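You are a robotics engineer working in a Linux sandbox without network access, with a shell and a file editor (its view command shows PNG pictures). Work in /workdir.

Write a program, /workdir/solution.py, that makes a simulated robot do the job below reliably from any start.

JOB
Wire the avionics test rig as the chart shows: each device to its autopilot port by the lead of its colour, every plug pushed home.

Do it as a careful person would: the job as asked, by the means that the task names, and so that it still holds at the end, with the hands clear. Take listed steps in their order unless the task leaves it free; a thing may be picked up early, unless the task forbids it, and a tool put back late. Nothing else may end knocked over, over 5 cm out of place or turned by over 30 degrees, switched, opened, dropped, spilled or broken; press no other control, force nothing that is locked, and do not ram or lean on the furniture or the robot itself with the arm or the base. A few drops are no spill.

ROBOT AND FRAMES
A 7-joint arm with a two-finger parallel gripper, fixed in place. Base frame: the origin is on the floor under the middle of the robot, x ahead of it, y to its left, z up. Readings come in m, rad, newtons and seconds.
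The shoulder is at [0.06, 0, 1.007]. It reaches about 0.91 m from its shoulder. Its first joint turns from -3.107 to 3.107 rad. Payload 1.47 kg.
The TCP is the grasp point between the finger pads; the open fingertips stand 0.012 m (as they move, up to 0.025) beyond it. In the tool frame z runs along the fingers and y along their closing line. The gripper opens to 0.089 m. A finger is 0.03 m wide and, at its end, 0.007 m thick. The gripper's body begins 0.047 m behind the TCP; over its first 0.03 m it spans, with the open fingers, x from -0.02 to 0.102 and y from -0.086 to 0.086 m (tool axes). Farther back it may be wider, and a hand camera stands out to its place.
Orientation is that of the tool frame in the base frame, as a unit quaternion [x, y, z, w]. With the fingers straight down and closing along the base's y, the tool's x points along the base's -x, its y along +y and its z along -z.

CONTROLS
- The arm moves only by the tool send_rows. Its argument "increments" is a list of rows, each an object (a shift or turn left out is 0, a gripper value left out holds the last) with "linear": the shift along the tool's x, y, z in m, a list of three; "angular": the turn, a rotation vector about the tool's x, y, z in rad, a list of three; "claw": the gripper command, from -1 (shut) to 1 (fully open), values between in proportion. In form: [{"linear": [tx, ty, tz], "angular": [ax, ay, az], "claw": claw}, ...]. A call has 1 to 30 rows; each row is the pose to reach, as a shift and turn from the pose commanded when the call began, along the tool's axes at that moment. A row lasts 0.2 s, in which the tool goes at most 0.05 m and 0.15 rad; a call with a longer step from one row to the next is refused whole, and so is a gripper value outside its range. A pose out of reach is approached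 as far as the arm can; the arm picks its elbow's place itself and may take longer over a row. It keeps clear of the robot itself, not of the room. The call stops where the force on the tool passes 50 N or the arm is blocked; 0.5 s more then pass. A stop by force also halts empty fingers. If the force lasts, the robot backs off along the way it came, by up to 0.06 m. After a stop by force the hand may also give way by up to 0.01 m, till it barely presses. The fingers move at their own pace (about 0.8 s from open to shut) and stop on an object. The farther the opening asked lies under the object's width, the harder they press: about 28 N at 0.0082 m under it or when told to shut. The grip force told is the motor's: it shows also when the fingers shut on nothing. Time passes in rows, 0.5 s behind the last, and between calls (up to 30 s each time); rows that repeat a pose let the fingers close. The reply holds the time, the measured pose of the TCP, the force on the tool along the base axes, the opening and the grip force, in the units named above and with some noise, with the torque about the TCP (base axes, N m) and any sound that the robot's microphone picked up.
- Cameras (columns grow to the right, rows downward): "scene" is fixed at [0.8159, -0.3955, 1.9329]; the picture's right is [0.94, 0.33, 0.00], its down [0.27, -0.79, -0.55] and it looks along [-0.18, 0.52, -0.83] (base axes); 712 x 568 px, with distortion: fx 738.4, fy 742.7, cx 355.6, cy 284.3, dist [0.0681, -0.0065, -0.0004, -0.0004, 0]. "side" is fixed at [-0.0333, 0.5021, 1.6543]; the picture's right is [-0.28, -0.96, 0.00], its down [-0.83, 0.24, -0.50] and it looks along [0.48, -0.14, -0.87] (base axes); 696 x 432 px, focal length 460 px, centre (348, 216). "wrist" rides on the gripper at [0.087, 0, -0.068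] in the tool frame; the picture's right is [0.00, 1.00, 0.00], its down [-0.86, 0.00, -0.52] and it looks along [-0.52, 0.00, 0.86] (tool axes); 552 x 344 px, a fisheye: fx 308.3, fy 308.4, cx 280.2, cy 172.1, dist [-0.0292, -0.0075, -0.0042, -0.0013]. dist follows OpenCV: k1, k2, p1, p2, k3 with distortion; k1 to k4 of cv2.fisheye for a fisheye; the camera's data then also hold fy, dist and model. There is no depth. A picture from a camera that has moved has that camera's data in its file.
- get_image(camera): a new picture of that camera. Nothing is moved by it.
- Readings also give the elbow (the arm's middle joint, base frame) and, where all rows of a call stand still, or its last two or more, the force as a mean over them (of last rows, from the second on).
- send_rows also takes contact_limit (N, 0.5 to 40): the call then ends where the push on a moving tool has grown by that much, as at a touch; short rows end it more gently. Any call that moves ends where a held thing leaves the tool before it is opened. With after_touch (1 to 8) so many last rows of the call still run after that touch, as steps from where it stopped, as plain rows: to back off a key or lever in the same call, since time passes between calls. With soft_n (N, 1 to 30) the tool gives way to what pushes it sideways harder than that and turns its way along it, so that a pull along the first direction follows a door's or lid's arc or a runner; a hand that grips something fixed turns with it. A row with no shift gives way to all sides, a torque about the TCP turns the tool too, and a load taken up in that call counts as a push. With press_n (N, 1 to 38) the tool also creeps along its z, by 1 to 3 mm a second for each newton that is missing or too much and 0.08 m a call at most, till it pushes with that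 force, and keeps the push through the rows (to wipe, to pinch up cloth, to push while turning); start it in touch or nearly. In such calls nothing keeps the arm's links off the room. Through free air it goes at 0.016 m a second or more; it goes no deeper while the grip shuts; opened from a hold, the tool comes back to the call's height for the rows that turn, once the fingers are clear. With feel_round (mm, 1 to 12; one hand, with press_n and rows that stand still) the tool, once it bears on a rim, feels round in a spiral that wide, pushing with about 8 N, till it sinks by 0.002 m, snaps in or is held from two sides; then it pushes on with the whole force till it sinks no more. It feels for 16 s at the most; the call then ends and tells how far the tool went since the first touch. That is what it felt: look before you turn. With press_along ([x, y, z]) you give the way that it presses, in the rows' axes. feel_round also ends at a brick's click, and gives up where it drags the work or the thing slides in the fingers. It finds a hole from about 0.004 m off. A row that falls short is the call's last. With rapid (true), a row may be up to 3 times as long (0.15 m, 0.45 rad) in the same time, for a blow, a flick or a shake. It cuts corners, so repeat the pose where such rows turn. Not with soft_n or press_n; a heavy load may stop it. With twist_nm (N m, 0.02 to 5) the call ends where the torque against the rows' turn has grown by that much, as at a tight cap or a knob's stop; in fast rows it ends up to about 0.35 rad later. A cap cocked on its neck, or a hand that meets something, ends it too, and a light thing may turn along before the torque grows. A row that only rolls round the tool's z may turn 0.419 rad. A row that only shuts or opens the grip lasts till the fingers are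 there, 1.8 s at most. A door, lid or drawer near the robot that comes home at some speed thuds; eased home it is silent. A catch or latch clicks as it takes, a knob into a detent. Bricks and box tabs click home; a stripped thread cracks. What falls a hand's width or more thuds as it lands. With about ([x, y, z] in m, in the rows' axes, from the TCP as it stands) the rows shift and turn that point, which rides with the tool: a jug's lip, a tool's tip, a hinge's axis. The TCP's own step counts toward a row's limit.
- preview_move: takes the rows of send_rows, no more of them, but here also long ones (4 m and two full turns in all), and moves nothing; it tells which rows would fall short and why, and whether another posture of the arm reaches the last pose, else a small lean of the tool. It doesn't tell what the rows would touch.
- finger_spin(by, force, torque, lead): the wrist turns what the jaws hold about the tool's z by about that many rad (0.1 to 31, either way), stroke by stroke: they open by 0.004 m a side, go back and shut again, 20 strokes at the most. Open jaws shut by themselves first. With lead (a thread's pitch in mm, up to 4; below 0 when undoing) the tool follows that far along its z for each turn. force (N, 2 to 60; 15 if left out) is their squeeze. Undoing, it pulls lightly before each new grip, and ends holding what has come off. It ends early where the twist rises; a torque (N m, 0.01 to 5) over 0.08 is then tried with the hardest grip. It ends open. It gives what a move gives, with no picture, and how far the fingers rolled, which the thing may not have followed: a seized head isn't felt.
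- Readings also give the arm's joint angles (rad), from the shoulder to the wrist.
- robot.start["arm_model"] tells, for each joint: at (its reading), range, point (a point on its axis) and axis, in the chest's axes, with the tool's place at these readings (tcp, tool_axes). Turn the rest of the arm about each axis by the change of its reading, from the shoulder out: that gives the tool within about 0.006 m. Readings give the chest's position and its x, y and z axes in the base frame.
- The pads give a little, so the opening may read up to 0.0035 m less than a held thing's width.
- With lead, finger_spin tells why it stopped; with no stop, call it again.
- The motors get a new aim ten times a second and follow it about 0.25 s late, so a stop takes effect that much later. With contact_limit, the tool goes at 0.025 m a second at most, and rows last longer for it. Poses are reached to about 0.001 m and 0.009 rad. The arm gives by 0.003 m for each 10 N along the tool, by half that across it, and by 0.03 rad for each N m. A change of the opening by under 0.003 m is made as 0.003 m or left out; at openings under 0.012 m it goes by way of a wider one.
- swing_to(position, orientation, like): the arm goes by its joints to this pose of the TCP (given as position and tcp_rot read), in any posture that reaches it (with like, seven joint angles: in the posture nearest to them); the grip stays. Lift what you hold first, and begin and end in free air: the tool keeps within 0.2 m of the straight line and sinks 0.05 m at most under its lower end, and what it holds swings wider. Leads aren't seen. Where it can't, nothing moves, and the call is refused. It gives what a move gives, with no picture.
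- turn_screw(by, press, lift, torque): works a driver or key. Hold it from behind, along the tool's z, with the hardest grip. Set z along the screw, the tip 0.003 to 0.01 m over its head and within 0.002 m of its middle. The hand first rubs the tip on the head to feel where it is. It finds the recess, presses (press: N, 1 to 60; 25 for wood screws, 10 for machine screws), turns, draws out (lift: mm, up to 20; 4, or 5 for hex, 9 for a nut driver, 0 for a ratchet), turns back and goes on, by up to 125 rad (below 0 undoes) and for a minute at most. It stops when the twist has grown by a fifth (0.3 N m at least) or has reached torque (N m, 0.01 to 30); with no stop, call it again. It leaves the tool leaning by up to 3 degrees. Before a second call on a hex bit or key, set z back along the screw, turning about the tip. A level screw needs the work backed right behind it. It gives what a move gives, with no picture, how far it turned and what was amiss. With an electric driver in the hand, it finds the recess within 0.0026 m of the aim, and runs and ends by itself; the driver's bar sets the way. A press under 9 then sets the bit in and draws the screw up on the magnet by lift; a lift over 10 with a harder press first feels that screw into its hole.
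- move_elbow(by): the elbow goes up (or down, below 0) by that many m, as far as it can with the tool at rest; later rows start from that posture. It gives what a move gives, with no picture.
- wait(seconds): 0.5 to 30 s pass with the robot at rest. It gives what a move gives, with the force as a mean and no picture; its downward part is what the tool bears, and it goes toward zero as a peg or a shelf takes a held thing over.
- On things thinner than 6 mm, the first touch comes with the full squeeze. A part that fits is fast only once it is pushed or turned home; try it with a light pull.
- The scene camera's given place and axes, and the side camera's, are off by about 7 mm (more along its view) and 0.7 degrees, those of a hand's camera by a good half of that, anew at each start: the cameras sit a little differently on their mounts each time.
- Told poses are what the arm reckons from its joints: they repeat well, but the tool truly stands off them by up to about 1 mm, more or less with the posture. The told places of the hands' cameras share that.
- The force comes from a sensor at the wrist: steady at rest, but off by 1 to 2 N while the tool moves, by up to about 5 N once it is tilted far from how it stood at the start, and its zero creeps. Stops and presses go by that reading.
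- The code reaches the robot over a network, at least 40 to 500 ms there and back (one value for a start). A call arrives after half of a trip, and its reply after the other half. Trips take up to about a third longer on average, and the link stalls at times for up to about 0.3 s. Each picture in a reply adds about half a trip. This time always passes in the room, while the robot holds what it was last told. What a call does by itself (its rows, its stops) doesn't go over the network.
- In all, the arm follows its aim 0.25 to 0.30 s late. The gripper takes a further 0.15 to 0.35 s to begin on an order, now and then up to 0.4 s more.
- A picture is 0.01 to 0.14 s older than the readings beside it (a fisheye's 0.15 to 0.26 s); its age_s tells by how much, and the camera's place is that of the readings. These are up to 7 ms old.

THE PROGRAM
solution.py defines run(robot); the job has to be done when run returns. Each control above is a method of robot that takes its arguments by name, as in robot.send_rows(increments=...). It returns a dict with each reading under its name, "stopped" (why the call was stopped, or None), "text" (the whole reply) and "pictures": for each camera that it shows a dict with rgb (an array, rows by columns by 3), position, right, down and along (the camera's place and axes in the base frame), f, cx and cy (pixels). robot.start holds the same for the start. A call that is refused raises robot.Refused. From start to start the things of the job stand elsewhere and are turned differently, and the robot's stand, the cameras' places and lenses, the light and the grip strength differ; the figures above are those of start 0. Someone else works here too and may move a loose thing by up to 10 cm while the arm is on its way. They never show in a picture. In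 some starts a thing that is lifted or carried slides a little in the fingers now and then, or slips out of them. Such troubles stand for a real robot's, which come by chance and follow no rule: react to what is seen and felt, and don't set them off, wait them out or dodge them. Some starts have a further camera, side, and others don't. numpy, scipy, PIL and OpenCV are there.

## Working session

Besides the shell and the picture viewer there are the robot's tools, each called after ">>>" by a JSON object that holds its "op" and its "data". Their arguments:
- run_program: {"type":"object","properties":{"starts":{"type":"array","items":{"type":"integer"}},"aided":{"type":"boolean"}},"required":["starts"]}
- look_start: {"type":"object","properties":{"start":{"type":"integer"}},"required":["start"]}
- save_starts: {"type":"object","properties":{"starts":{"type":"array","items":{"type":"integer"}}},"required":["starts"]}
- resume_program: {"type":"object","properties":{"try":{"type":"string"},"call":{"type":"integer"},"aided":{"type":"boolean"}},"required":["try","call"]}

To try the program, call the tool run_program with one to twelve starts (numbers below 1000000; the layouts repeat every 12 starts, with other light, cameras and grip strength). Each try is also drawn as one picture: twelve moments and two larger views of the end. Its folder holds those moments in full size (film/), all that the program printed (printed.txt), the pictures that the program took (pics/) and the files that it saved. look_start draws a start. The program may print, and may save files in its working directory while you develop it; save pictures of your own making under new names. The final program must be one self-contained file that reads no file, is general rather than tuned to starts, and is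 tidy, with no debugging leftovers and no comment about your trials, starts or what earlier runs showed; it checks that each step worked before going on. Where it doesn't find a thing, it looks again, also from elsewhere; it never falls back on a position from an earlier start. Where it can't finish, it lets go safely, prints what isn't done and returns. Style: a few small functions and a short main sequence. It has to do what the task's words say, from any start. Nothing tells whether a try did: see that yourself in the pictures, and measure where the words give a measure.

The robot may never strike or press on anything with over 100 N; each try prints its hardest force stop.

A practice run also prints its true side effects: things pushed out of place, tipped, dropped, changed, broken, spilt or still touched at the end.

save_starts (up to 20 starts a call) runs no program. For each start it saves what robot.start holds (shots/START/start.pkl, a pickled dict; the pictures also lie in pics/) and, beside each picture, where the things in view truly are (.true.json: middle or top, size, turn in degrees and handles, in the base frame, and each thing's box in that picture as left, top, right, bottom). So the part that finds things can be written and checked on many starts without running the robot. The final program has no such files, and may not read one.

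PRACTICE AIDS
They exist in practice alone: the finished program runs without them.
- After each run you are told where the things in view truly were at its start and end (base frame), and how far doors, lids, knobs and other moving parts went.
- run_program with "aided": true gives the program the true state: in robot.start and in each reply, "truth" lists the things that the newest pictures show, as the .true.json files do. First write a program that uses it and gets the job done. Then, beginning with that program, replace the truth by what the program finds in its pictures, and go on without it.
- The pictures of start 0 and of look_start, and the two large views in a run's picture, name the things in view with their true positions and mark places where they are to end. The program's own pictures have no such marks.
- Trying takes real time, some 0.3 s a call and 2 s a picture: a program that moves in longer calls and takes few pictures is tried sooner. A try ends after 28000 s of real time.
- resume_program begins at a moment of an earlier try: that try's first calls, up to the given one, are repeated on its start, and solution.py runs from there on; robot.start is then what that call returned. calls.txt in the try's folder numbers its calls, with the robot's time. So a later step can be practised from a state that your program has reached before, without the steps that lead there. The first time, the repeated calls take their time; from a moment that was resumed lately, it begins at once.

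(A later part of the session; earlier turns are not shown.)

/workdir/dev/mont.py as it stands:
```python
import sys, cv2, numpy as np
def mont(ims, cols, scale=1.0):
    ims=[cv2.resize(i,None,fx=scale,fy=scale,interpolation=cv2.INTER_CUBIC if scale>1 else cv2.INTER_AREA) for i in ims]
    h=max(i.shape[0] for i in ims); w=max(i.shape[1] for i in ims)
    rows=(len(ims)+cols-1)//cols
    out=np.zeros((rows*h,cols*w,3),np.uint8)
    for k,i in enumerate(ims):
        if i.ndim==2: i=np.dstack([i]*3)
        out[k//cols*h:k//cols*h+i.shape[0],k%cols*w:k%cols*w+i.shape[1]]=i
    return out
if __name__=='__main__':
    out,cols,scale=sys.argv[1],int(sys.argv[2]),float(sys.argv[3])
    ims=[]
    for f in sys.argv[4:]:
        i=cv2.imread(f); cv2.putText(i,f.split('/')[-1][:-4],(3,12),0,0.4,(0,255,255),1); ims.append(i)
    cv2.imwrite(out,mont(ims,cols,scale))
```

```bash
cd /workdir; ls; ls dev; wc -l dev/sol.py; cat dev/sol.py | sed -n 1,420p
```

```text
dev
pics
runs
shots
solution.py
start0
tmp
base.py
brief.py
core0.py
e1.py
e2.py
e3.py
e4.py
e5.py
hook.py
mock.py
mont.py
pv.py
show.py
sol.py
sol_v2.py
t1.py
t2.py
t3.py
t4.py
t5.py
t6.py
t7.py
vis0.py
689 dev/sol.py
"""Wires the avionics test rig: each device to its autopilot port by the lead of its colour.

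All planning is in the rig's frame: the origin is on the table under the mouth of port 4, x points
into the rig, y to the left and z up. A hand pose is (x, y, z, yaw, tilt); yaw is the way a held
plug points, and the fingers are tilted that way.
"""
from collections import namedtuple
from contextlib import suppress
from functools import lru_cache

import cv2
import numpy as np
from numpy.lib.stride_tricks import sliding_window_view
from scipy.ndimage import gaussian_filter1d
from scipy.optimize import least_squares
from scipy.spatial.transform import Rotation

DEG = np.pi / 180
CHART = {"orange": ("AILERON", "1"), "yellow": ("ELEVATOR", "3"), "purple": ("RUDDER", "2"),
         "white": ("MOTOR", "5"), "blue": ("RADIO", "4"), "green": ("COMPASS", "7"), "red": ("POWER", "6")}
HUES = {"red": 358, "orange": 24, "yellow": 54, "green": 138, "blue": 215, "purple": 275}

# The rig, the leads and the fingers, in m.
DEVICES = {"AILERON": 0.33, "ELEVATOR": 0.275, "RUDDER": 0.22, "MOTOR": 0.165,
           "RADIO": -0.165, "COMPASS": -0.23, "POWER": -0.305}
PORTS = {str(n): 0.036 * (4 - n) for n in range(1, 8)}
SOCKETS = {**DEVICES, **PORTS}
LABELS = [((0.0125, y, 0.0503), (0.0083, 0.024)) for y in DEVICES.values()] + \
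         [((0.0168, y, 0.0553), (0.0115, 0.0115)) for y in PORTS.values()]
RIG_BOXES = [((-0.005, -0.385, 0), (0.2, 0.385, 0.009)), ((-0.001, -0.335, 0), (0.2, 0.36, 0.057))]
TABLE_HEIGHT, HOLE_HEIGHT, WORK_DEPTH = 0.73, 0.031, 0.235
HALF_LENGTH, HALF_WIDTH, PLUG_AXIS, TIP_LENGTH = 0.013, 0.008, 0.0065, 0.009
FINGER_LENGTH, FINGER_HALF_WIDTH, FULL_OPENING = 0.025, 0.015, 0.0889
LEAD_LENGTH, CARRY_HEIGHT, REACH = 0.36, 0.052, 0.635
LOOK_TILT, GRIP_TILT = 15 * DEG, 6 * DEG
CELL, YAWS = 0.001, np.arange(-180, 180, 3) * DEG

Plug = namedtuple("Plug", "colour x y yaw score")
Grip = namedtuple("Grip", "plug pose")
Way = namedtuple("Way", "by_ends off")
PLUGGING_WAYS = [Way(False, 0), Way(False, -6)]
SHIFTING_WAYS = [Way(False, off) for off in (-13, 12, 18, 25)] + [Way(True, off) for off in range(-9, 10, 3)]


class Failed(Exception):
    """A step did not work."""


def heading(yaw):
    return np.array([np.cos(yaw), np.sin(yaw), 0.0])


def spin(yaw):
    return Rotation.from_euler("z", yaw).as_matrix()


def wrap(angle):
    return (angle + np.pi) % (2 * np.pi) - np.pi


def grid(xs, ys, z):
    return np.stack(np.broadcast_arrays(xs[:, None], ys[None, :], z), -1)


STENCIL = grid(np.arange(-30, 31) * CELL, np.arange(-30, 31) * CELL, 0)


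# ---------------------------------------------------------------- seeing

class View:
    """A picture with its camera placed in the rig's frame (x, y, z, yaw in the base frame)."""

    def __init__(self, picture, frame, mount=np.zeros(6)):
        self.picture = picture
        axes = Rotation.from_matrix(np.column_stack([picture[k] for k in ("right", "down", "along")]))
        self.place = spin(-frame[3]) @ (picture["position"] + axes.apply(mount[:3]) - frame[:3])
        self.axes = spin(-frame[3]) @ (axes * Rotation.from_rotvec(mount[3:])).as_matrix()

    def project(self, points):
        p, q = self.picture, (np.asarray(points) - self.place) @ self.axes
        k = p.get("dist", np.zeros(5))
        off = np.hypot(q[..., 0], q[..., 1]) + 1e-12
        angle = np.minimum(np.arctan2(off, q[..., 2]), 1.3)
        if p.get("model") == "fisheye":
            radius = angle * np.polyval([k[3], k[2], k[1], k[0], 1], angle ** 2)
        else:
            r = np.tan(np.minimum(angle, 1.0))
            radius = r * np.polyval([k[4], k[1], k[0], 1], r ** 2)
        return q[..., :2] * (radius / off)[..., None] * (p["f"], p.get("fy", p["f"])) + (p["cx"], p["cy"])

    def sample(self, points):
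        """The colours at a grid of points, and which of the points are in the picture."""
        rgb, uv = self.picture["rgb"], self.project(points).astype(np.float32)
        inside = ((uv > 1) & (uv < np.array(rgb.shape[1::-1]) - 2)).all(-1)
        return cv2.remap(rgb.astype(np.float32), uv[..., 0], uv[..., 1], cv2.INTER_LINEAR), inside

    def hidden(self, points, boxes):
        """Which points lie in or behind one of the boxes."""
        hit, ray = np.zeros(points.shape[:-1], bool), points - self.place + 1e-9
        for box in boxes:
            a, b = ((np.array(corner) - self.place) / ray for corner in box)
            hit |= np.minimum(a, b).max(-1) < np.minimum(np.maximum(a, b).min(-1), 1)
        return hit


def match_rig(picture, frame, yaws, xs, ys, step=0.003):
    """Searches for the row of white labels; gives how well it matches, and the rig's frame."""
    fine = grid(np.arange(-0.009, 0.045, 0.001), np.arange(-0.345, 0.366, 0.001), 0)
    white, known = np.zeros(fine.shape[:2]), abs(fine[..., 1]) < 0.13
    for centre, half in LABELS:
        gap = abs(fine[..., :2] - centre[:2]) - half
        white[gap.max(-1) < 0] = 1
        known |= (gap[..., 1] < 0.005) & (fine[..., 0] < 0.026)
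    pattern, known = (cv2.resize(np.float32(a), None, fx=0.001 / step, fy=0.001 / step, interpolation=cv2.INTER_AREA)
                      for a in ((white - white[known].mean()) * known, known))
    view, best = View(picture, frame), (0, frame)
    for yaw in yaws:
        points = grid(np.arange(*xs, step), np.arange(*ys, step), 0.052) @ spin(yaw).T
        flat = view.sample(points)[0].min(2)
        mean, square = (cv2.matchTemplate(a, known, cv2.TM_CCORR) / known.sum() for a in (flat, flat ** 2))
        score = cv2.matchTemplate(flat, pattern, cv2.TM_CCORR) / np.sqrt(
            (square - mean ** 2 + 200) * known.sum() * (pattern ** 2).sum())
        at = np.unravel_index(score.argmax(), score.shape)
        if score[at] > best[0]:
            origin = points[at] + spin(yaw) @ (0.008, 0.344, -0.052)
            best = (score[at], np.r_[frame[:3] + spin(frame[3]) @ origin, frame[3] + yaw])
    return best


def find_label(view, centre, half, slack, step=0.0002):
    """The pixel of a label's middle, from its four edges; None where it is not plainly seen."""
    spans = [np.arange(-h - slack - 0.002, h + slack + 0.002, step) for h in half]
    rgb, inside = view.sample(grid(*spans, 0) + centre)
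    ray = view.place - centre
    if not inside.all() or ray[2] / (ray @ ray) < 2.5:
        return None
    found, shifts = np.array(centre), np.arange(-slack, slack, 0.00005)
    for axis in (0, 1):
        band = np.compress(abs(spans[1 - axis]) < 0.8 * half[1 - axis], rgb.min(2), 1 - axis)
        profile = np.percentile(band, 80, 1 - axis)
        slope = gaussian_filter1d(profile / profile.max(), 3, order=1) / step
        rise, fall = (side * np.interp(shifts - side * half[axis], spans[axis], slope) for side in (1, -1))
        best = np.argmax(rise + fall)
        if min(rise[best], fall[best]) < 100 or best in (0, len(shifts) - 1):
            return None
        found[axis] += shifts[best]
    return view.project(found)


def fit_rig(pictures, frame, mount, spread, slack):
    """Refines the rig's frame and the camera's mount, within their spread, so that the labels fit."""
    start = state = np.r_[frame, mount]
    for slack in (slack, 0.002):
        seen = []
        for picture in pictures:
            view = View(picture, state[:4], state[4:])
            pairs = [(centre, find_label(view, centre, half, slack)) for centre, half in LABELS]
            pairs = [pair for pair in pairs if pair[1] is not None]
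            if pairs:
                seen.append((picture, *map(np.array, zip(*pairs))))
        if len(seen) < len(pictures):
            raise Failed("the rig's labels are not where they were")

        def misfit(change):
            s = start + change * spread
            errors = [View(picture, s[:4], s[4:]).project(centres) - pixels for picture, centres, pixels in seen]
            return np.r_[np.concatenate(errors).ravel() / 0.4, change]

        state = start + least_squares(misfit, (state - start) / spread, loss="soft_l1").x * spread
    return state[:4], state[4:]


def colour_maps(view, points, boxes):
    """For a grid of points: how much each looks like each lead's colour, and like black."""
    rgb, seen = view.sample(points)
    seen &= ~view.hidden(points, boxes)
    table = np.percentile(rgb[seen & (points[..., 0] > -WORK_DEPTH)], 60, axis=0).astype(np.float32)
    hue, saturation, value = cv2.split(cv2.cvtColor(rgb / table, cv2.COLOR_RGB2HSV))
    vivid = np.clip((saturation - 0.2) / 0.2, 0, 1) * (value > 0.4) * seen
    nearest = np.argmin([abs(wrap((hue - h) * DEG)) for h in HUES.values()], 0)
    maps = {colour: vivid * (nearest == n) for n, colour in enumerate(HUES)}
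    grey = np.where(seen & (value > 0.7) & (saturation < 0.2), 100 * (rgb / table).min(2), 100)
    ground = cv2.medianBlur(np.uint8(grey.clip(0, 255)), 61).astype(np.float32)
    headroom = np.clip(0.7 * (25500 / table.max() - ground), 4, 25)
    maps["white"] = np.clip((grey - ground) / headroom, 0, 1) * (grey != 100) * (value > 0.9)
    maps["black"] = np.clip((0.65 - value) / 0.35, 0, 1) * seen
    return maps


def patch(points, x, y, yaw, along, across):
    """How much of each grid cell lies in a rectangle, given by its spans along and across a heading."""
    u, v, _ = np.moveaxis((points - (x, y, 0)) @ spin(yaw), -1, 0)
    margin = np.minimum(np.minimum(u - along[0], along[1] - u), np.minimum(v - across[0], across[1] - v))
    return np.clip(margin / CELL + 0.5, 0, 1)


@lru_cache(None)
def plug_patterns(colour):
    """For each yaw, weights for the maps of the colour, white and black: a plug's body, pale tip and strain relief."""
    length, width, patterns = HALF_LENGTH, HALF_WIDTH, []
    for yaw in YAWS:
        body, around, tip, relief = (patch(STENCIL, 0, 0, yaw, along, (-side, side)) for along, side in (
            ((-length, length), width), ((-length - 0.005, length + 0.005), width + 0.005),
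            ((length, length + TIP_LENGTH), 0.005), ((-length - 0.006, -length), 0.003)))
        around = (around - body) * (1 - tip * (colour == "white"))
        body, around, tip, relief = (a / a.sum() for a in (body, around, tip, relief))
        patterns.append(np.stack([body - 0.8 * around, 0.25 * tip, 0.4 * (relief - tip)]).ravel())
    return np.float32(patterns)


def find_plugs(maps, points, colour):
    """The plugs of one colour in the maps, the plainest first."""
    layers = np.pad(np.float32([maps[colour], maps["white"], maps["black"]]), ((0, 0), (38, 38), (38, 38)))
    mass, plugs = cv2.GaussianBlur(np.float32(maps[colour]), (0, 0), 5), []
    while mass.max() > 0.35 and len(plugs) < 25:
        i, j = np.unravel_index(mass.argmax(), mass.shape)
        windows = sliding_window_view(layers[:, i:i + 77, j:j + 77], (3, 61, 61)).reshape(17 * 17, -1)
        scores = plug_patterns(colour) @ windows.T
        n, di, dj = np.unravel_index(scores.argmax(), (len(YAWS), 17, 17))
        x, y = points[i, j, :2] + (np.array([di, dj]) - 8) * CELL
        plugs.append(Plug(colour, x, y, YAWS[n], scores.max()))
        cv2.circle(mass, (int(j), int(i)), 20, 0, -1)
    return distinct(plugs)


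def distinct(plugs):
    """The plain ones of the plugs, each only once."""
    kept = []
    for plug in sorted(plugs, key=lambda p: -p.score):
        if plug.score > 0.8 and all(k.colour != plug.colour or apart(k, plug) > 0.02 for k in kept):
            kept.append(plug)
    return kept


def apart(a, b):
    return np.hypot(a.x - b.x, a.y - b.y)


def filled_sockets(view):
    """The sockets at whose mouth a plug of the right colour is seen."""
    points = grid(np.arange(-0.12, 0, CELL), np.arange(-0.35, 0.37, CELL), HOLE_HEIGHT + 0.006)
    maps = colour_maps(view, points, [])
    return {socket for colour, pair in CHART.items() for socket in pair if np.average(
        maps[colour], weights=patch(points, 0, SOCKETS[socket], 0, (-0.016, -0.004), (-0.005, 0.005))) > 0.5}


class Table:
    """What one picture shows of the table: a map of each colour, and the loose plugs."""

    def __init__(self, view, xs, ys, seated):
        self.seated, self.points = set(seated), grid(np.arange(*xs, CELL), np.arange(*ys, CELL), PLUG_AXIS)
        sockets = [((-0.036, SOCKETS[s] - 0.011, 0.022), (0, SOCKETS[s] + 0.011, 0.039)) for s in seated]
        self.maps = colour_maps(view, self.points, RIG_BOXES + sockets)
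        self.plugs = [plug for colour in CHART if not self.seated.issuperset(CHART[colour])
                      for plug in find_plugs(self.maps, self.points, colour)]

    def cells(self, points):
        index = np.rint((points[..., :2] - self.points[0, 0, :2]) / CELL).astype(int)
        return tuple(np.moveaxis(index.clip(0, np.array(self.points.shape[:2]) - 1), -1, 0))

    def clutter(self, plug, points):
        """What is at these points besides the plug's own lead: tall things, low things, hanging cords, any cords."""
        x, y, cells = points[..., 0], points[..., 1], self.cells(points)
        low, tall = ((x > box[0][0]) & (y > box[0][1]) & (y < box[1][1]) for box in RIG_BOXES)
        for socket in self.seated:
            tall |= (x > -0.028) & (abs(y - SOCKETS[socket]) < HALF_WIDTH)
        for other in self.plugs:
            if other.colour != plug.colour or apart(other, plug) > 0.015:
                low |= patch(points, other.x, other.y, other.yaw, (-0.018, 0.023), (-HALF_WIDTH, HALF_WIDTH)) > 0
        cords = {colour: self.maps[colour][cells] > 0.6 for colour in CHART if colour != plug.colour}
        if "white" in cords:
            cords["white"] &= patch(points, plug.x, plug.y, plug.yaw, (0.009, 0.027), (-0.01, 0.01)) == 0
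        hanging = [cord & (x > -0.085) for colour, cord in cords.items() if self.seated.intersection(CHART[colour])]
        return tall, low, np.any(hanging + [np.zeros_like(low)], 0), np.any(list(cords.values()), 0)

    def crowding(self, plug, yaw, doubt):
        """For each point, how crowded the plug would be if it lay about there at this yaw."""
        tall, low, hanging, cords = self.clutter(plug, self.points)
        barred = cv2.dilate(np.uint8(tall), np.ones((41, 41))) | (self.points[..., 0] < -WORK_DEPTH)
        room, bed = (patch(STENCIL, 0, 0, yaw, (-0.026, 0.024), (-side, side)) for side in (0.024, 0.011))
        cost = cv2.filter2D(np.float32(barred | low | hanging), -1, room) + cv2.filter2D(np.float32(cords), -1, bed) / 2
        return cv2.GaussianBlur(cost, (0, 0), doubt / CELL)

    def free_place(self, plug, x, y, yaw):
        """A free place for the plug near a point, which does not stretch a lead that is plugged in."""
        xs, ys = self.points[..., 0], self.points[..., 1]
        cost = self.crowding(plug, yaw, 0.005) + 400 * np.hypot(xs - x, ys - y)
        for socket in self.seated.intersection(CHART[plug.colour]):
            cost += 1e4 * (np.hypot(xs, ys - SOCKETS[socket]) - max(0.29, np.hypot(x, y - SOCKETS[socket]))).clip(0)
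        return self.points[np.unravel_index(cost.argmin(), cost.shape)][:2]


# ---------------------------------------------------------------- moving

class Hand:
    """Moves the tool through poses given in the rig's frame."""

    def __init__(self, robot):
        self.robot, self.frame, self.mount, self.floor = robot, None, np.zeros(6), 0
        self.shoulder = np.array(robot.start["chest position"]) + (0.06, 0, 0)
        self.read(robot.start)

    def read(self, reply, path=()):
        """Takes in a reply, and keeps track of the pose that the arm was last told, which its rows start from."""
        self.reply, self.opening, stopped = reply, reply["gripper_width"], reply.get("stopped")
        position, turn = self.aim = np.array(reply["position"]), Rotation.from_quat(reply["tcp_rot"])
        if path and "out of reach" in reply["text"]:
            if np.linalg.norm(position - path[-1][0]) > 0.005 and not stopped:
                raise Failed("a pose is out of the arm's reach")
        elif path and not stopped:
            trust = 0.3 * (np.linalg.norm(position - path[-1][0]) < 0.0015)
            self.aim = (path[-1][0] + trust * (position - path[-1][0]),
                        path[-1][1] * Rotation.from_rotvec(trust * (path[-1][1].inv() * turn).as_rotvec()))
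        elif path and "row's line" in stopped:
            line = np.concatenate([np.linspace(a[0], b[0], 20) for a, b in zip(path, path[1:])])
            nearest = np.linalg.norm(line - position, axis=1).argmin()
            self.aim = line[nearest], path[nearest // 20][1]
        return stopped

    def to_base(self, pose):
        return (self.frame[:3] + spin(self.frame[3]) @ pose[:3],
                Rotation.from_euler("ZXY", [self.frame[3] + pose[3], np.pi, pose[4]]))

    def bearing(self, pose):
        x, y, _ = self.to_base(pose)[0] - self.shoulder
        return np.arctan2(y, x)

    def unwound(self, pose):
        """The same pose, with its yaw inside the range of the wrist."""
        ahead = self.bearing(pose) - self.frame[3]
        return np.r_[pose[:3], ahead + wrap(pose[3] - ahead), pose[4]]

    @property
    def pose(self):
        x, y, z = (spin(-self.frame[3]) @ Rotation.from_quat(self.reply["tcp_rot"]).as_matrix()).T
        place = spin(-self.frame[3]) @ (self.reply["position"] - self.frame[:3])
        return self.unwound(np.r_[place, np.arctan2(y[0], -y[1]), np.arctan2(x[2], -z[2])])

    def stretch(self, pose):
        """How far the wrist's centre would be from the shoulder; the arm gives 0.649 m."""
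        position, turn = self.to_base(pose)
        along = turn.apply((0, 0, 1))
        arm = position - 0.247 * along - self.shoulder
        return np.hypot(arm @ along, np.linalg.norm(np.cross(arm, along)) - 0.076)

    def swing(self, *pose):
        """Goes to a pose in free air, with the elbow up."""
        position, turn = self.to_base(pose)
        bearing = self.bearing(pose)
        like = [bearing, 0.1, 0, 2.1, 0, 0.8, wrap(bearing - self.frame[3] - pose[3])]
        self.read(self.robot.swing_to(position=position.tolist(), orientation=turn.as_quat().tolist(), like=like))

    def go(self, *poses, opening=None, step=0.04, rest=0, **limits):
        """Goes straight from pose to pose; tells whether a touch stopped it on the way."""
        path = [self.pose]
        for pose in map(self.unwound, poses):
            gap = pose - path[-1]
            count = int(max(np.linalg.norm(gap[:3]) / step, np.linalg.norm(gap[3:]) / 0.12)) + 1
            path += list(np.linspace(path[-1], pose, count + 1)[1:])
        path = [self.to_base(pose) for pose in path[1:] + path[-1:] * rest]
        claw = {} if opening is None else {"claw": 2 * opening / FULL_OPENING - 1}
        while path:
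            part, back = path[:30], self.aim[1].inv()
            rows = [{"linear": back.apply(position - self.aim[0]).tolist(),
                     "angular": (back * turn).as_rotvec().tolist(), **claw} for position, turn in part]
            stopped = self.read(self.robot.send_rows(increments=rows, **limits), [self.aim] + part)
            if not stopped:
                path = path[30:]
            elif "left the tool" not in stopped:
                return True
            elif self.opening < 0.01:
                raise Failed("the plug has slipped out of the fingers")
            else:
                path = path[np.argmin([np.linalg.norm(position - self.aim[0]) for position, _ in part]):]
        return False

    def jaws(self, opening):
        """Opens or shuts the fingers; gives the opening that they reach."""
        for _ in range(2):
            reply = self.robot.send_rows(increments=[{"claw": 2 * opening / FULL_OPENING - 1}])
            if not self.read(reply, [self.aim] * 2):
                break
        return self.opening

    def picture(self, camera="wrist"):
        return self.robot.get_image(camera=camera)["pictures"][camera]

    def look(self):
        return View(self.picture(), self.frame, self.mount)


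def finger_reach(tilt):
    """How far the fingers' ends stand ahead of the TCP, and under it."""
    return (FINGER_LENGTH * np.sin(tilt) + FINGER_HALF_WIDTH * np.cos(tilt),
            FINGER_LENGTH * np.cos(tilt) + FINGER_HALF_WIDTH * np.sin(tilt))


def carrying(grip, x, y, z, yaw):
    """The hand pose that puts the middle of the held plug at this place and yaw."""
    plug, turn = grip.plug, yaw - grip.plug.yaw
    place = (x, y, z) + spin(turn) @ (grip.pose[:3] - (plug.x, plug.y, PLUG_AXIS))
    return np.r_[place, grip.pose[3] + turn, grip.pose[4]]


def carried(grip, pose):
    """Where the middle of the held plug is, and its yaw, at this hand pose."""
    yaw = grip.plug.yaw + pose[3] - grip.pose[3]
    return (*(pose - carrying(grip, 0, 0, 0, yaw))[:3], yaw)


# ---------------------------------------------------------------- the job

def find_rig(hand):
    """Looks for the rig with each fixed camera in turn, until the hand camera sees it there too."""
    for camera in 2 * [name for name in ("scene", "side") if name in hand.robot.start["pictures"]]:
        _, hand.frame = match_rig(hand.picture(camera), np.array([0, 0, TABLE_HEIGHT, 0]),
                                  np.arange(-90, 91, 1.5) * DEG, (0.25, 1), (-0.8, 0.8))
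        with suppress(hand.robot.Refused):
            hand.swing(-0.07, 0, 0.26, 0, LOOK_TILT)
        picture = hand.picture()
```

```bash
cd /workdir; cat dev/sol.py | sed -n 420,1000p
```

```text
        picture = hand.picture()
        score, hand.frame = match_rig(picture, hand.frame, np.arange(-4, 4.1, 0.5) * DEG, (-0.06, 0.1), (-0.4, 0.42), 0.002)
        if score > 0.5:
            return picture
    raise Failed("the rig is not in sight")


def measure_rig(hand):
    """Measures the rig's place, and the hand camera's mount, from ever more different views."""
    pictures = [find_rig(hand)]
    spread = np.r_[[0.01] * 4, [0.004] * 3, [0.007] * 3]
    hand.frame, hand.mount = fit_rig(pictures, hand.frame, np.zeros(6), spread, 0.005)
    for x, y, z, yaw, tilt in ((-0.07, 0, 0.2, -25, 15), (-0.07, 0.22, 0.12, 0, 10), (-0.04, 0.1, 0.11, -90, 15),
                               (-0.08, 0, 0.11, 0, 35), (-0.04, -0.1, 0.11, 90, 15), (-0.07, -0.2, 0.11, 0, 15)):
        hand.swing(x, y, z, yaw * DEG, tilt * DEG)
        pictures.append(hand.picture())
        hand.frame, hand.mount = fit_rig(pictures, hand.frame, hand.mount, spread, 0.007)


def feel_table(hand, table):
    """Touches a free place on the table, to know its height as the fingers meet it."""
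    x, y = table.free_place(Plug("red", 1, 0, 0, 0), -0.1, 0, 0)
    hand.go((x, y, FINGER_LENGTH + 0.07, 0, 0), opening=0)
    hand.go((x, y, FINGER_LENGTH + 0.015, 0, 0), step=0.02)
    if hand.go((x, y, FINGER_LENGTH - 0.008, 0, 0), step=0.002, contact_limit=3):
        hand.floor = np.clip(hand.pose[2] - FINGER_LENGTH, -0.004, 0.004)
    hand.go((x, y, 0.15, 0, 0))


def open_sockets(colour, seated):
    return sorted((socket for socket in CHART[colour] if socket not in seated), key=SOCKETS.get)


def survey(hand, snapped):
    """Looks over the table from the middle, and from the sides if something is missing.

    Gives the view from the middle, with the loose plugs and with those that are still in their sockets.
    """
    views, seated, plugs = [], set(), []
    for y in (0, 0.25, -0.25):
        hand.swing(-0.14, y, 0.3, 0, LOOK_TILT)
        if hand.opening < 0.08:
            hand.jaws(FULL_OPENING)
        views.append(hand.look())
        seated |= filled_sockets(views[-1]) & snapped
        table = Table(views[-1], (-0.27, 0.06), (max(y - 0.49, -0.49), min(y + 0.49, 0.49)), seated)
        overview, plugs = table if y == 0 else overview, distinct(plugs + table.plugs)
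        if seated == snapped and all(sum(p.colour == colour and p.score > 0.95 for p in plugs)
                                     >= len(open_sockets(colour, seated)) for colour in CHART):
            break
    overview.seated, overview.plugs = seated, plugs
    return overview


def covered(plug, colour):
    """How surely a loose plug lies under the loop that the lead of this colour makes once it is plugged in."""
    right, left = sorted(SOCKETS[socket] for socket in CHART[colour])
    depth = 0.24 - 0.45 * (left - right)
    return np.clip(min(plug.x + depth, plug.y - right + 0.045, left + 0.045 - plug.y) / 0.03, 0, 1)


def choose(table, setbacks):
    """The next plug, its socket and the lead's other loose plug.

    Leads near the rig come first, each begun at the end that draws it along. A begun lead is finished
    at once, unless its loop would come to lie over a loose plug.
    """
    moves = []
    for colour in CHART:
        sockets = open_sockets(colour, table.seated)
        ends = sorted([p for p in table.plugs if p.colour == colour][:len(sockets)], key=lambda p: p.y)
        if ends:
            first = 0 if np.mean([p.y for p in ends]) > np.mean([SOCKETS[s] for s in sockets]) else -1
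            moves.append((ends.pop(first), sockets[first], ends[0] if ends else None))
    if not moves:
        raise Failed("no loose plug is in sight")
    begun = [colour for colour in CHART if len(open_sockets(colour, table.seated)) == 1]

    def cost(move):
        plug, socket, other = move
        cover = sum(covered(p, plug.colour) for p, _, _ in moves if p is not plug and socket in PORTS)
        fresh = 0 if plug.colour in begun else len(begun) + (other is None)
        return 0.3 * fresh + 0.5 * cover + 0.1 * len(setbacks[plug.colour]) - plug.x

    return min(moves, key=cost)


def inspect(hand, plug, seated):
    """Looks at a plug from straight above; gives the plug and the table round it."""
    hand.swing(*(plug.x, plug.y, 0.1) - 0.055 * heading(plug.yaw), plug.yaw, LOOK_TILT)
    table = Table(hand.look(), plug.x + np.array([-0.12, 0.12]), plug.y + np.array([-0.12, 0.12]), seated)
    near = [p for p in table.plugs if p.colour == plug.colour and apart(p, plug) < 0.035]
    if not near:
        raise Failed(f"the {plug.colour} plug is not where it was")
    return near[0], table


def plan_grasp(table, plug, tried):
    """The least crowded way to take a plug, and its cost. Spans are in mm along and across the plug."""
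    around = grid(np.arange(-50, 50) * CELL, np.arange(-50, 50) * CELL, 0) @ spin(plug.yaw).T + (plug.x, plug.y, 0)
    tall, low, hanging, cords = table.clutter(plug, around)

    def area(things, back, front, middle, half_width):
        return things[50 + back:50 + front, 50 + middle - half_width:50 + middle + half_width].sum()

    def cost(way):
        if way.by_ends:
            crowd = area(tall, -44, 44, way.off, 17) + 0.3 * area(hanging, -27, 27, way.off, 17) + area(cords, -27, 27, 0, 7)
            crowd += sum(area(low & (around[..., 0] < -0.006), *span, way.off, 17) for span in ((-26, -12), (12, 26)))
        else:
            back, front = way.off - 23, way.off + 11
            crowd = area(tall, back, front, 0, 40) + area(low, back, front, 0, 21) + 0.3 * area(hanging, back, front, 0, 22)
            crowd += 0.05 * area(cords, back, front, 0, 20) + area(cords, max(back, -14), min(front, 14), 0, 7)
        return crowd + 0.4 * abs(way.off) + 30 * tried.count(way) + (way in SHIFTING_WAYS) * (25 + 5 * len(tried))

    return min((cost(way), way) for way in PLUGGING_WAYS + SHIFTING_WAYS)


def grasp_pose(hand, plug, way, socket):
    """The hand's pose for a grasp. By its sides, a plug is taken with as little tilt as the reach allows."""
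    if way.by_ends:
        across = plug.yaw + np.pi / 2
        place = (plug.x, plug.y, hand.floor + FINGER_LENGTH + 0.009) + way.off / 1000 * heading(across)
        return np.r_[place, wrap(2 * across) / 2, 0]
    for tilt in np.arange(GRIP_TILT, 36 * DEG, 2 * DEG):
        front, under = finger_reach(tilt)
        height = hand.floor + under + np.clip(0.009 - 2 * FINGER_HALF_WIDTH * np.sin(tilt), 0.001, 0.0045)
        place = (plug.x, plug.y, height) + (HALF_LENGTH - 0.004 - front + way.off / 1000) * heading(plug.yaw)
        pose = np.r_[place, plug.yaw, tilt]
        seated = carrying(Grip(plug, pose), -HALF_LENGTH, SOCKETS[socket], HOLE_HEIGHT, 0)
        if max(hand.stretch(pose), hand.stretch(seated)) < REACH:
            break
    return pose


def take(hand, plug, way, socket):
    """Comes down on a plug and shuts the fingers on it."""
    pose, width = grasp_pose(hand, plug, way, socket), 2 * (HALF_LENGTH if way.by_ends else HALF_WIDTH)
    hand.go(pose + (0, 0, 0.055, 0, 0), opening=width + 0.01, rest=4)
    hand.go(pose + (0, 0, 0.03, 0, 0))
    if hand.go(pose, step=0.005, contact_limit=3) and hand.pose[2] > pose[2] + 0.0035:
        raise Failed(f"something is in the way at the {plug.colour} plug")
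    if abs(hand.jaws(0) - width) > 0.0018:
        raise Failed(f"the {plug.colour} plug does not lie right in the fingers")
    return Grip(plug, np.r_[pose[:2], hand.pose[2], pose[3:]])


def let_go(hand):
    """Opens the fingers a little and lifts them clear."""
    hand.jaws(np.clip(hand.opening + 0.008, 0.02, FULL_OPENING))
    x, y, z, yaw, tilt = hand.pose
    hand.go((x, y, max(z, 0.11), yaw, tilt), (min(x, -0.06), y, max(z, 0.15), yaw, tilt), step=0.025)


def set_down(hand, grip, table):
    """Lays the held plug on a free place near by; gives the plug as it then lies."""
    x, y, z, yaw = carried(grip, hand.pose)
    goal, height = table.free_place(grip.plug, x, y, yaw), max(z, 0.022)
    hand.go(carrying(grip, x, y, height, yaw), carrying(grip, *goal, height, yaw), step=0.005, contact_limit=6)
    x, y, _, _ = carried(grip, hand.pose)
    hand.go(carrying(grip, x, y, PLUG_AXIS, yaw), step=0.005, contact_limit=3)
    return grip.plug._replace(x=x, y=y, yaw=yaw)


def pick_up(hand, plug, socket, overview, tried):
    """Takes a plug by its sides, after shifting it to a free place if it cannot be taken so where it lies."""
    for _ in range(3):
        plug, table = inspect(hand, plug, overview.seated)
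        cost, way = plan_grasp(table, plug, tried)
        if cost > 70 + 50 * len(tried):
            break
        tried.append(way)
        grip = take(hand, plug, way, socket)
        if way in PLUGGING_WAYS:
            return grip
        if not way.by_ends:
            drawn = (plug.x, plug.y, PLUG_AXIS + 0.002) + np.sign(way.off) * 0.025 * heading(plug.yaw)
            hand.go(carrying(grip, *drawn, plug.yaw), step=0.005, contact_limit=4)
        plug = set_down(hand, grip, overview)
        let_go(hand)
    tried.append(None)
    raise Failed(f"the {plug.colour} plug is hemmed in")


def plan_pull(hand, grip, socket, other, table):
    """The lane to draw a lead along, and how far, so that its other plug comes to lie free."""
    plug, goal = grip.plug, SOCKETS[socket]
    if other is None:
        return np.clip(plug.x, -0.19, -0.08), goal
    side, options = np.sign(goal - other.y), []
    crowding = table.crowding(other, -side * np.pi / 2, 0.009)
    for lane in np.arange(-0.205, -0.044, 0.01):
        for beyond in np.arange(0, 0.371 - side * goal, 0.03):
            far = goal + side * beyond
            if beyond and hand.stretch(carrying(grip, lane, far, CARRY_HEIGHT, side * np.pi / 2)) > REACH:
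                break
            x = 0.62 * lane + 0.38 * other.x - 0.018 * (beyond < 0.05)
            y = goal - side * min(np.sqrt(0.315 ** 2 - (x + 0.06) ** 2), LEAD_LENGTH - beyond)
            if side * (y - other.y) < 0:
                x, y = other.x, other.y
            options.append((crowding[table.cells(np.array([x, y]))] + 600 * abs(lane - plug.x) + 150 * beyond, lane, far))
    return min(options)[1:]


def carry(hand, grip, socket, lane, far, force):
    """Draws the lead along the table, with no more than this force, and brings the held plug before its socket."""
    plug, goal = grip.plug, SOCKETS[socket]
    before = -HALF_LENGTH - TIP_LENGTH - 0.012
    route = [(plug.x, plug.y, 0.025, plug.yaw), (lane, plug.y, CARRY_HEIGHT, plug.yaw),
             (lane, far, CARRY_HEIGHT, plug.yaw if far != goal else plug.yaw / 2), (min(lane, -0.06), goal, CARRY_HEIGHT, 0),
             (before, goal, HOLE_HEIGHT + 0.015, 0), (before, goal, HOLE_HEIGHT, 0)]
    if hand.go(*(carrying(grip, *place) for place in route), step=0.015, rest=2, contact_limit=force):
        raise Failed(f"the {plug.colour} lead is caught")


def insert(hand, grip, socket):
    """Pushes the held plug in till it snaps, trying round the measured place if it meets the socket's face."""
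    frame, _ = fit_rig([hand.picture()], hand.frame, hand.mount, np.r_[[0.002] * 3, [1e-6] * 7], 0.004)
    mouth = spin(-frame[3]) @ (frame - hand.frame)[:3] + (-HALF_LENGTH - TIP_LENGTH, SOCKETS[socket], HOLE_HEIGHT)
    forward = np.array([1, 0, 0, 0, 0])
    for y, z in ((0, 0), (0, 2), (1.5, 1), (-1.5, 1), (0, -2), (0, 4)):
        touch = carrying(grip, *mouth + (0, y / 1000, z / 1000), 0)
        hand.go(touch - 0.005 * forward, step=0.01)
        for force in (24, 36):
            hand.go(touch + (0.02 + force / 2000) * forward, step=0.002, contact_limit=force)
            if "snap" in str(hand.reply.get("heard")):
                return
            if hand.pose[0] < touch[0] + 0.003:
                break
        slid = hand.pose[0] > touch[0] + 0.012
        hand.go(touch - 0.005 * forward, step=0.01)
        if slid:
            break
    hand.go(touch - 0.015 * forward, step=0.01)
    raise Failed(f"the {grip.plug.colour} plug does not go into {socket}")


def plug_one(hand, overview, setbacks):
    """Plugs in one more plug; gives its socket."""
    plug, socket, other = choose(overview, setbacks)
    tried = setbacks[plug.colour]
    grip = pick_up(hand, plug, socket, overview, tried)
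    try:
        carry(hand, grip, socket, *plan_pull(hand, grip, socket, other, overview), min(4 + len(tried), 12))
        insert(hand, grip, socket)
    except Failed:
        if hand.opening > 0.01:
            set_down(hand, grip, overview)
        raise
    tried.clear()
    return socket


def run(robot):
    hand, snapped, setbacks, failures = Hand(robot), set(), {colour: [] for colour in CHART}, 0
    measure_rig(hand)
    overview = survey(hand, snapped)
    feel_table(hand, overview)
    for _ in range(24):
        if len(overview.seated) == len(SOCKETS) or failures > 4:
            break
        try:
            snapped.add(plug_one(hand, overview, setbacks))
            failures = 0
        except (Failed, robot.Refused) as trouble:
            print(trouble)
            failures += 1
        let_go(hand)
        overview = survey(hand, snapped)
    print("Not done:", [s for s in SOCKETS if s not in overview.seated])
```

```bash
cd /workdir; cat dev/hook.py dev/brief.py dev/show.py dev/pv.py
```

```text
# ======== dev logging ========
import pickle as _pk, traceback as _tb, time as _tm, copy as _cp
_LOG = []
_HAND = [None]
class _Robot:
    def __init__(s, r): s._r = r; s.start = r.start; s.Refused = r.Refused; s.n = 0
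    def __getattr__(s, name):
        f = getattr(s._r, name)
        def call(**kw):
            try:
                rep = f(**kw)
            except Exception as e:
                _LOG.append(('refused', name, kw, str(e))); raise
            s.n += 1
            h = _HAND[0]
            _LOG.append(('call', name, {k: v for k, v in kw.items() if k != 'increments'}, {k: v for k, v in rep.items() if k != 'text'},
                         None if h is None or h.frame is None else (h.frame.copy(), h.mount.copy()), s.n))
            return rep
        return call
def _small(a):
    if isinstance(a, Table): return [_small(a.plugs), sorted(a.seated)]
    if isinstance(a, (Hand, View, _Robot)): return None
    if isinstance(a, np.ndarray): return a.copy() if a.size < 100 else None
    if isinstance(a, dict): return None if ('rgb' in a or 'seen' in a) else {k: _small(v) for k, v in a.items()}
    if hasattr(a, '_fields'): return {k: _small(v) for k, v in a._asdict().items()}
    if isinstance(a, (list, tuple)): return [_small(x) for x in a]
    return _cp.copy(a)
def _trace(name):
    f = globals().get(name)
    if f is None: return
    def g(*a, **k):
        _LOG.append(('in', name, _small(a)))
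        try: r = f(*a, **k)
        except Exception as e:
            _LOG.append(('err', name, str(e))); raise
        _LOG.append(('out', name, _small(r) if name != 'feel_table' else a[0].floor)); return r
    globals()[name] = g
for _n in 'match_rig fit_rig measure_rig feel_table survey choose inspect take plan_pull set_down carry insert let_go plan_grasp pick_up press_home'.split(): _trace(_n)
_init = Hand.__init__
def _i(s, *a, **k): _init(s, *a, **k); _HAND[0] = s
Hand.__init__ = _i
_run = run
def run(robot):
    t0 = _tm.time()
    try: _run(_Robot(robot))
    except Exception: print(_tb.format_exc()[-900:])
    finally:
        _pk.dump(_LOG, open('log.pkl', 'wb'))
        print('real', round(_tm.time() - t0))
"""brief.py RUN...: one line per attempt"""
import sys; sys.path.insert(0,'/workdir/dev')
from show import *
for run in sys.argv[1:]:
    log=load(run); n=0; line=''; last=None; t=0
    print('===',run,end='')
    for e in log:
        if e[0]=='call':
            n=e[5]
            if 'position' in e[3] and e[4]:
                last=e[3]; fr=e[4][0]; t=last['time_s']
                if last.get('heard'): line+=' ['+str(last['heard'])+' x%.0f]'%rigpose(last,fr)[0]
                if last['stopped'] and 'contact_limit' not in e[2]: line+=' STOP(%s)'%last['stopped'][:25]
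        elif e[0]=='out':
            if e[1]=='measure_rig': line+=' '+fmt(lastfit)
            if e[1]=='feel_table': line+=' floor %.1f z %.1f'%(e[2]*1e3,(e[2]+fr[2])*1e3)
            if e[1]=='fit_rig': lastfit=e[2]
            if e[1]=='choose': print(line); line='%d %.0fs %s'%(n,t,e[2][1])
            if e[1]=='inspect': line+=' '+fmt(e[2][0])
            if e[1]=='plan_grasp': line+=' c%.0f %s%.0f'%(e[2][0],'E' if e[2][1]['by_ends'] else 'S',e[2][1]['off'])
            if e[1]=='plan_pull': line+=' pull%.0f,%.0f'%(e[2][0]*1e3,e[2][1]*1e3)
            if e[1] =='take': line+=' w%.1f'%(last['gripper_width']*1e3)
            if e[1]=='set_down': line+=' down'
        elif e[0]=='err' and (e[1]!='pick_up' or 'hemmed' in e[2]): line+=' !%s:%s w%.1f@%d'%(e[1],' '.join(e[2].split()[-4:]),last['gripper_width']*1e3,n)
        elif e[0]=='refused': line+=' REFUSED '+e[3][:60]
    print(line)
"""show.py RUN [from [to]] : one line per logged step"""
import sys,pickle; sys.path.insert(0,'/workdir/dev')
from sol import *
def load(run): return pickle.load(open(f'/workdir/runs/{run}/log.pkl','rb'))
def rigpose(rep,fr):
    x,y,z=(spin(-fr[3])@Rotation.from_quat(rep['tcp_rot']).as_matrix()).T
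    return np.r_[1e3*spin(-fr[3])@(rep['position']-fr[:3]),np.arctan2(y[0],-y[1])/DEG,np.arctan2(x[2],-z[2])/DEG]
def fmt(a):
    if isinstance(a,dict):
        if 'score' in a: return '%s(%.0f,%.0f,%.0f°,%.2f)'%(a['colour'][0],a['x']*1e3,a['y']*1e3,a['yaw']/DEG,a['score'])
        return ' '.join(fmt(v) for v in a.values())
    if isinstance(a,(list,tuple)): return ' '.join(fmt(x) for x in a if x is not None)
    if isinstance(a,np.ndarray): return '['+' '.join('%.4f'%x for x in a.ravel())+']'
    if isinstance(a,(float,np.floating)): return '%.4f'%a
    if isinstance(a,set) or a is None: return ''
    return str(a)
if __name__=='__main__':
    log=load(sys.argv[1]); lo=int(sys.argv[2]) if len(sys.argv)>2 else 0; hi=int(sys.argv[3]) if len(sys.argv)>3 else 1e9
    n=0
    for e in log:
        if e[0]=='call': n=e[5]
        if not lo<=n<=hi: continue
        if e[0]=='call':
            _,name,kw,r,fm,n=e
            if 'position' not in r: print(' ',n,'pic'); continue
            fr=fm[0]
            print(' ',n,'%.0fs'%r['time_s'],*['%.1f'%v for v in rigpose(r,fr)],'w%.1f'%(r['gripper_width']*1e3),'F',*['%.0f'%v for v in spin(-fr[3])@r['wrist_force']],'J3=%.1f'%r['joint angles'][2],
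                  'lim%s'%kw['contact_limit'] if 'contact_limit' in kw else '',name if name!='send_rows' else '','STOP' if r['stopped'] else '',r.get('heard') or '','REACH' if any('reach' in k for k in r) else '')
        elif e[0]=='in':
            if e[1] not in('fit_rig','match_rig','choose','survey'): print('>',e[1],fmt(e[2]))
        elif e[0]=='out':
            if fmt(e[2]): print('<',e[1],fmt(e[2]))
        else: print('!',*e[1:2],e[-1])
"""pv.py OUT RUN:N[:r|h|s] ... : raw (r), hover-rectified (h) or survey-rectified (s) picture at/after call N"""
import sys; sys.path.insert(0,'/workdir/dev')
from show import *
from mont import mont
def pic(log,n):
    for i,e in enumerate(log):
        if e[0]=='call' and e[5]>=n and e[3].get('pictures'):
            p=e[3]['pictures']; return i,e[5],(p.get('wrist') or list(p.values())[0]),e[4]
def rect(view,xs,ys,cell,z=PLUG_AXIS):
    pts=grid(np.arange(xs[1],xs[0],-cell),np.arange(ys[1],ys[0],-cell),z)
    rgb,ins=view.sample(pts); return np.ascontiguousarray(np.uint8(rgb*ins[...,None]))
if __name__=='__main__':
    ims=[]; logs={}
    for a in sys.argv[3:]:
        run,n,*k=a.split(':'); k=k[0] if k else 'r'
        log=logs.setdefault(run,None) or load(run); logs[run]=log
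        i,n,p,(fr,mo)=pic(log,int(n)); v=View(p,fr,mo)
        if k=='r': im=p['rgb'].copy()
        elif k=='s': im=rect(v,(-0.26,0.07),(-0.48,0.48),0.001)
        else:
            pl=[e[2][0] for e in log[i:] if e[0]=='out' and e[1]=='inspect'][0]
            im=rect(v,(pl['x']-0.086,pl['x']+0.086),(pl['y']-0.1,pl['y']+0.1),0.0005)
        cv2.putText(im,'%s:%d'%(run[-7:],n),(3,14),0,0.45,(255,0,255),1); ims.append(im)
    H=max(i.shape[0] for i in ims); W=max(i.shape[1] for i in ims); cols=int(sys.argv[2])
    ims=[np.pad(i,((0,H-i.shape[0]+2),(0,W-i.shape[1]+2),(0,0))) for i in ims]
    while len(ims)%cols: ims.append(ims[0]*0)
    cv2.imwrite(sys.argv[1],np.vstack([np.hstack(ims[i:i+cols]) for i in range(0,len(ims),cols)])[...,::-1])
```

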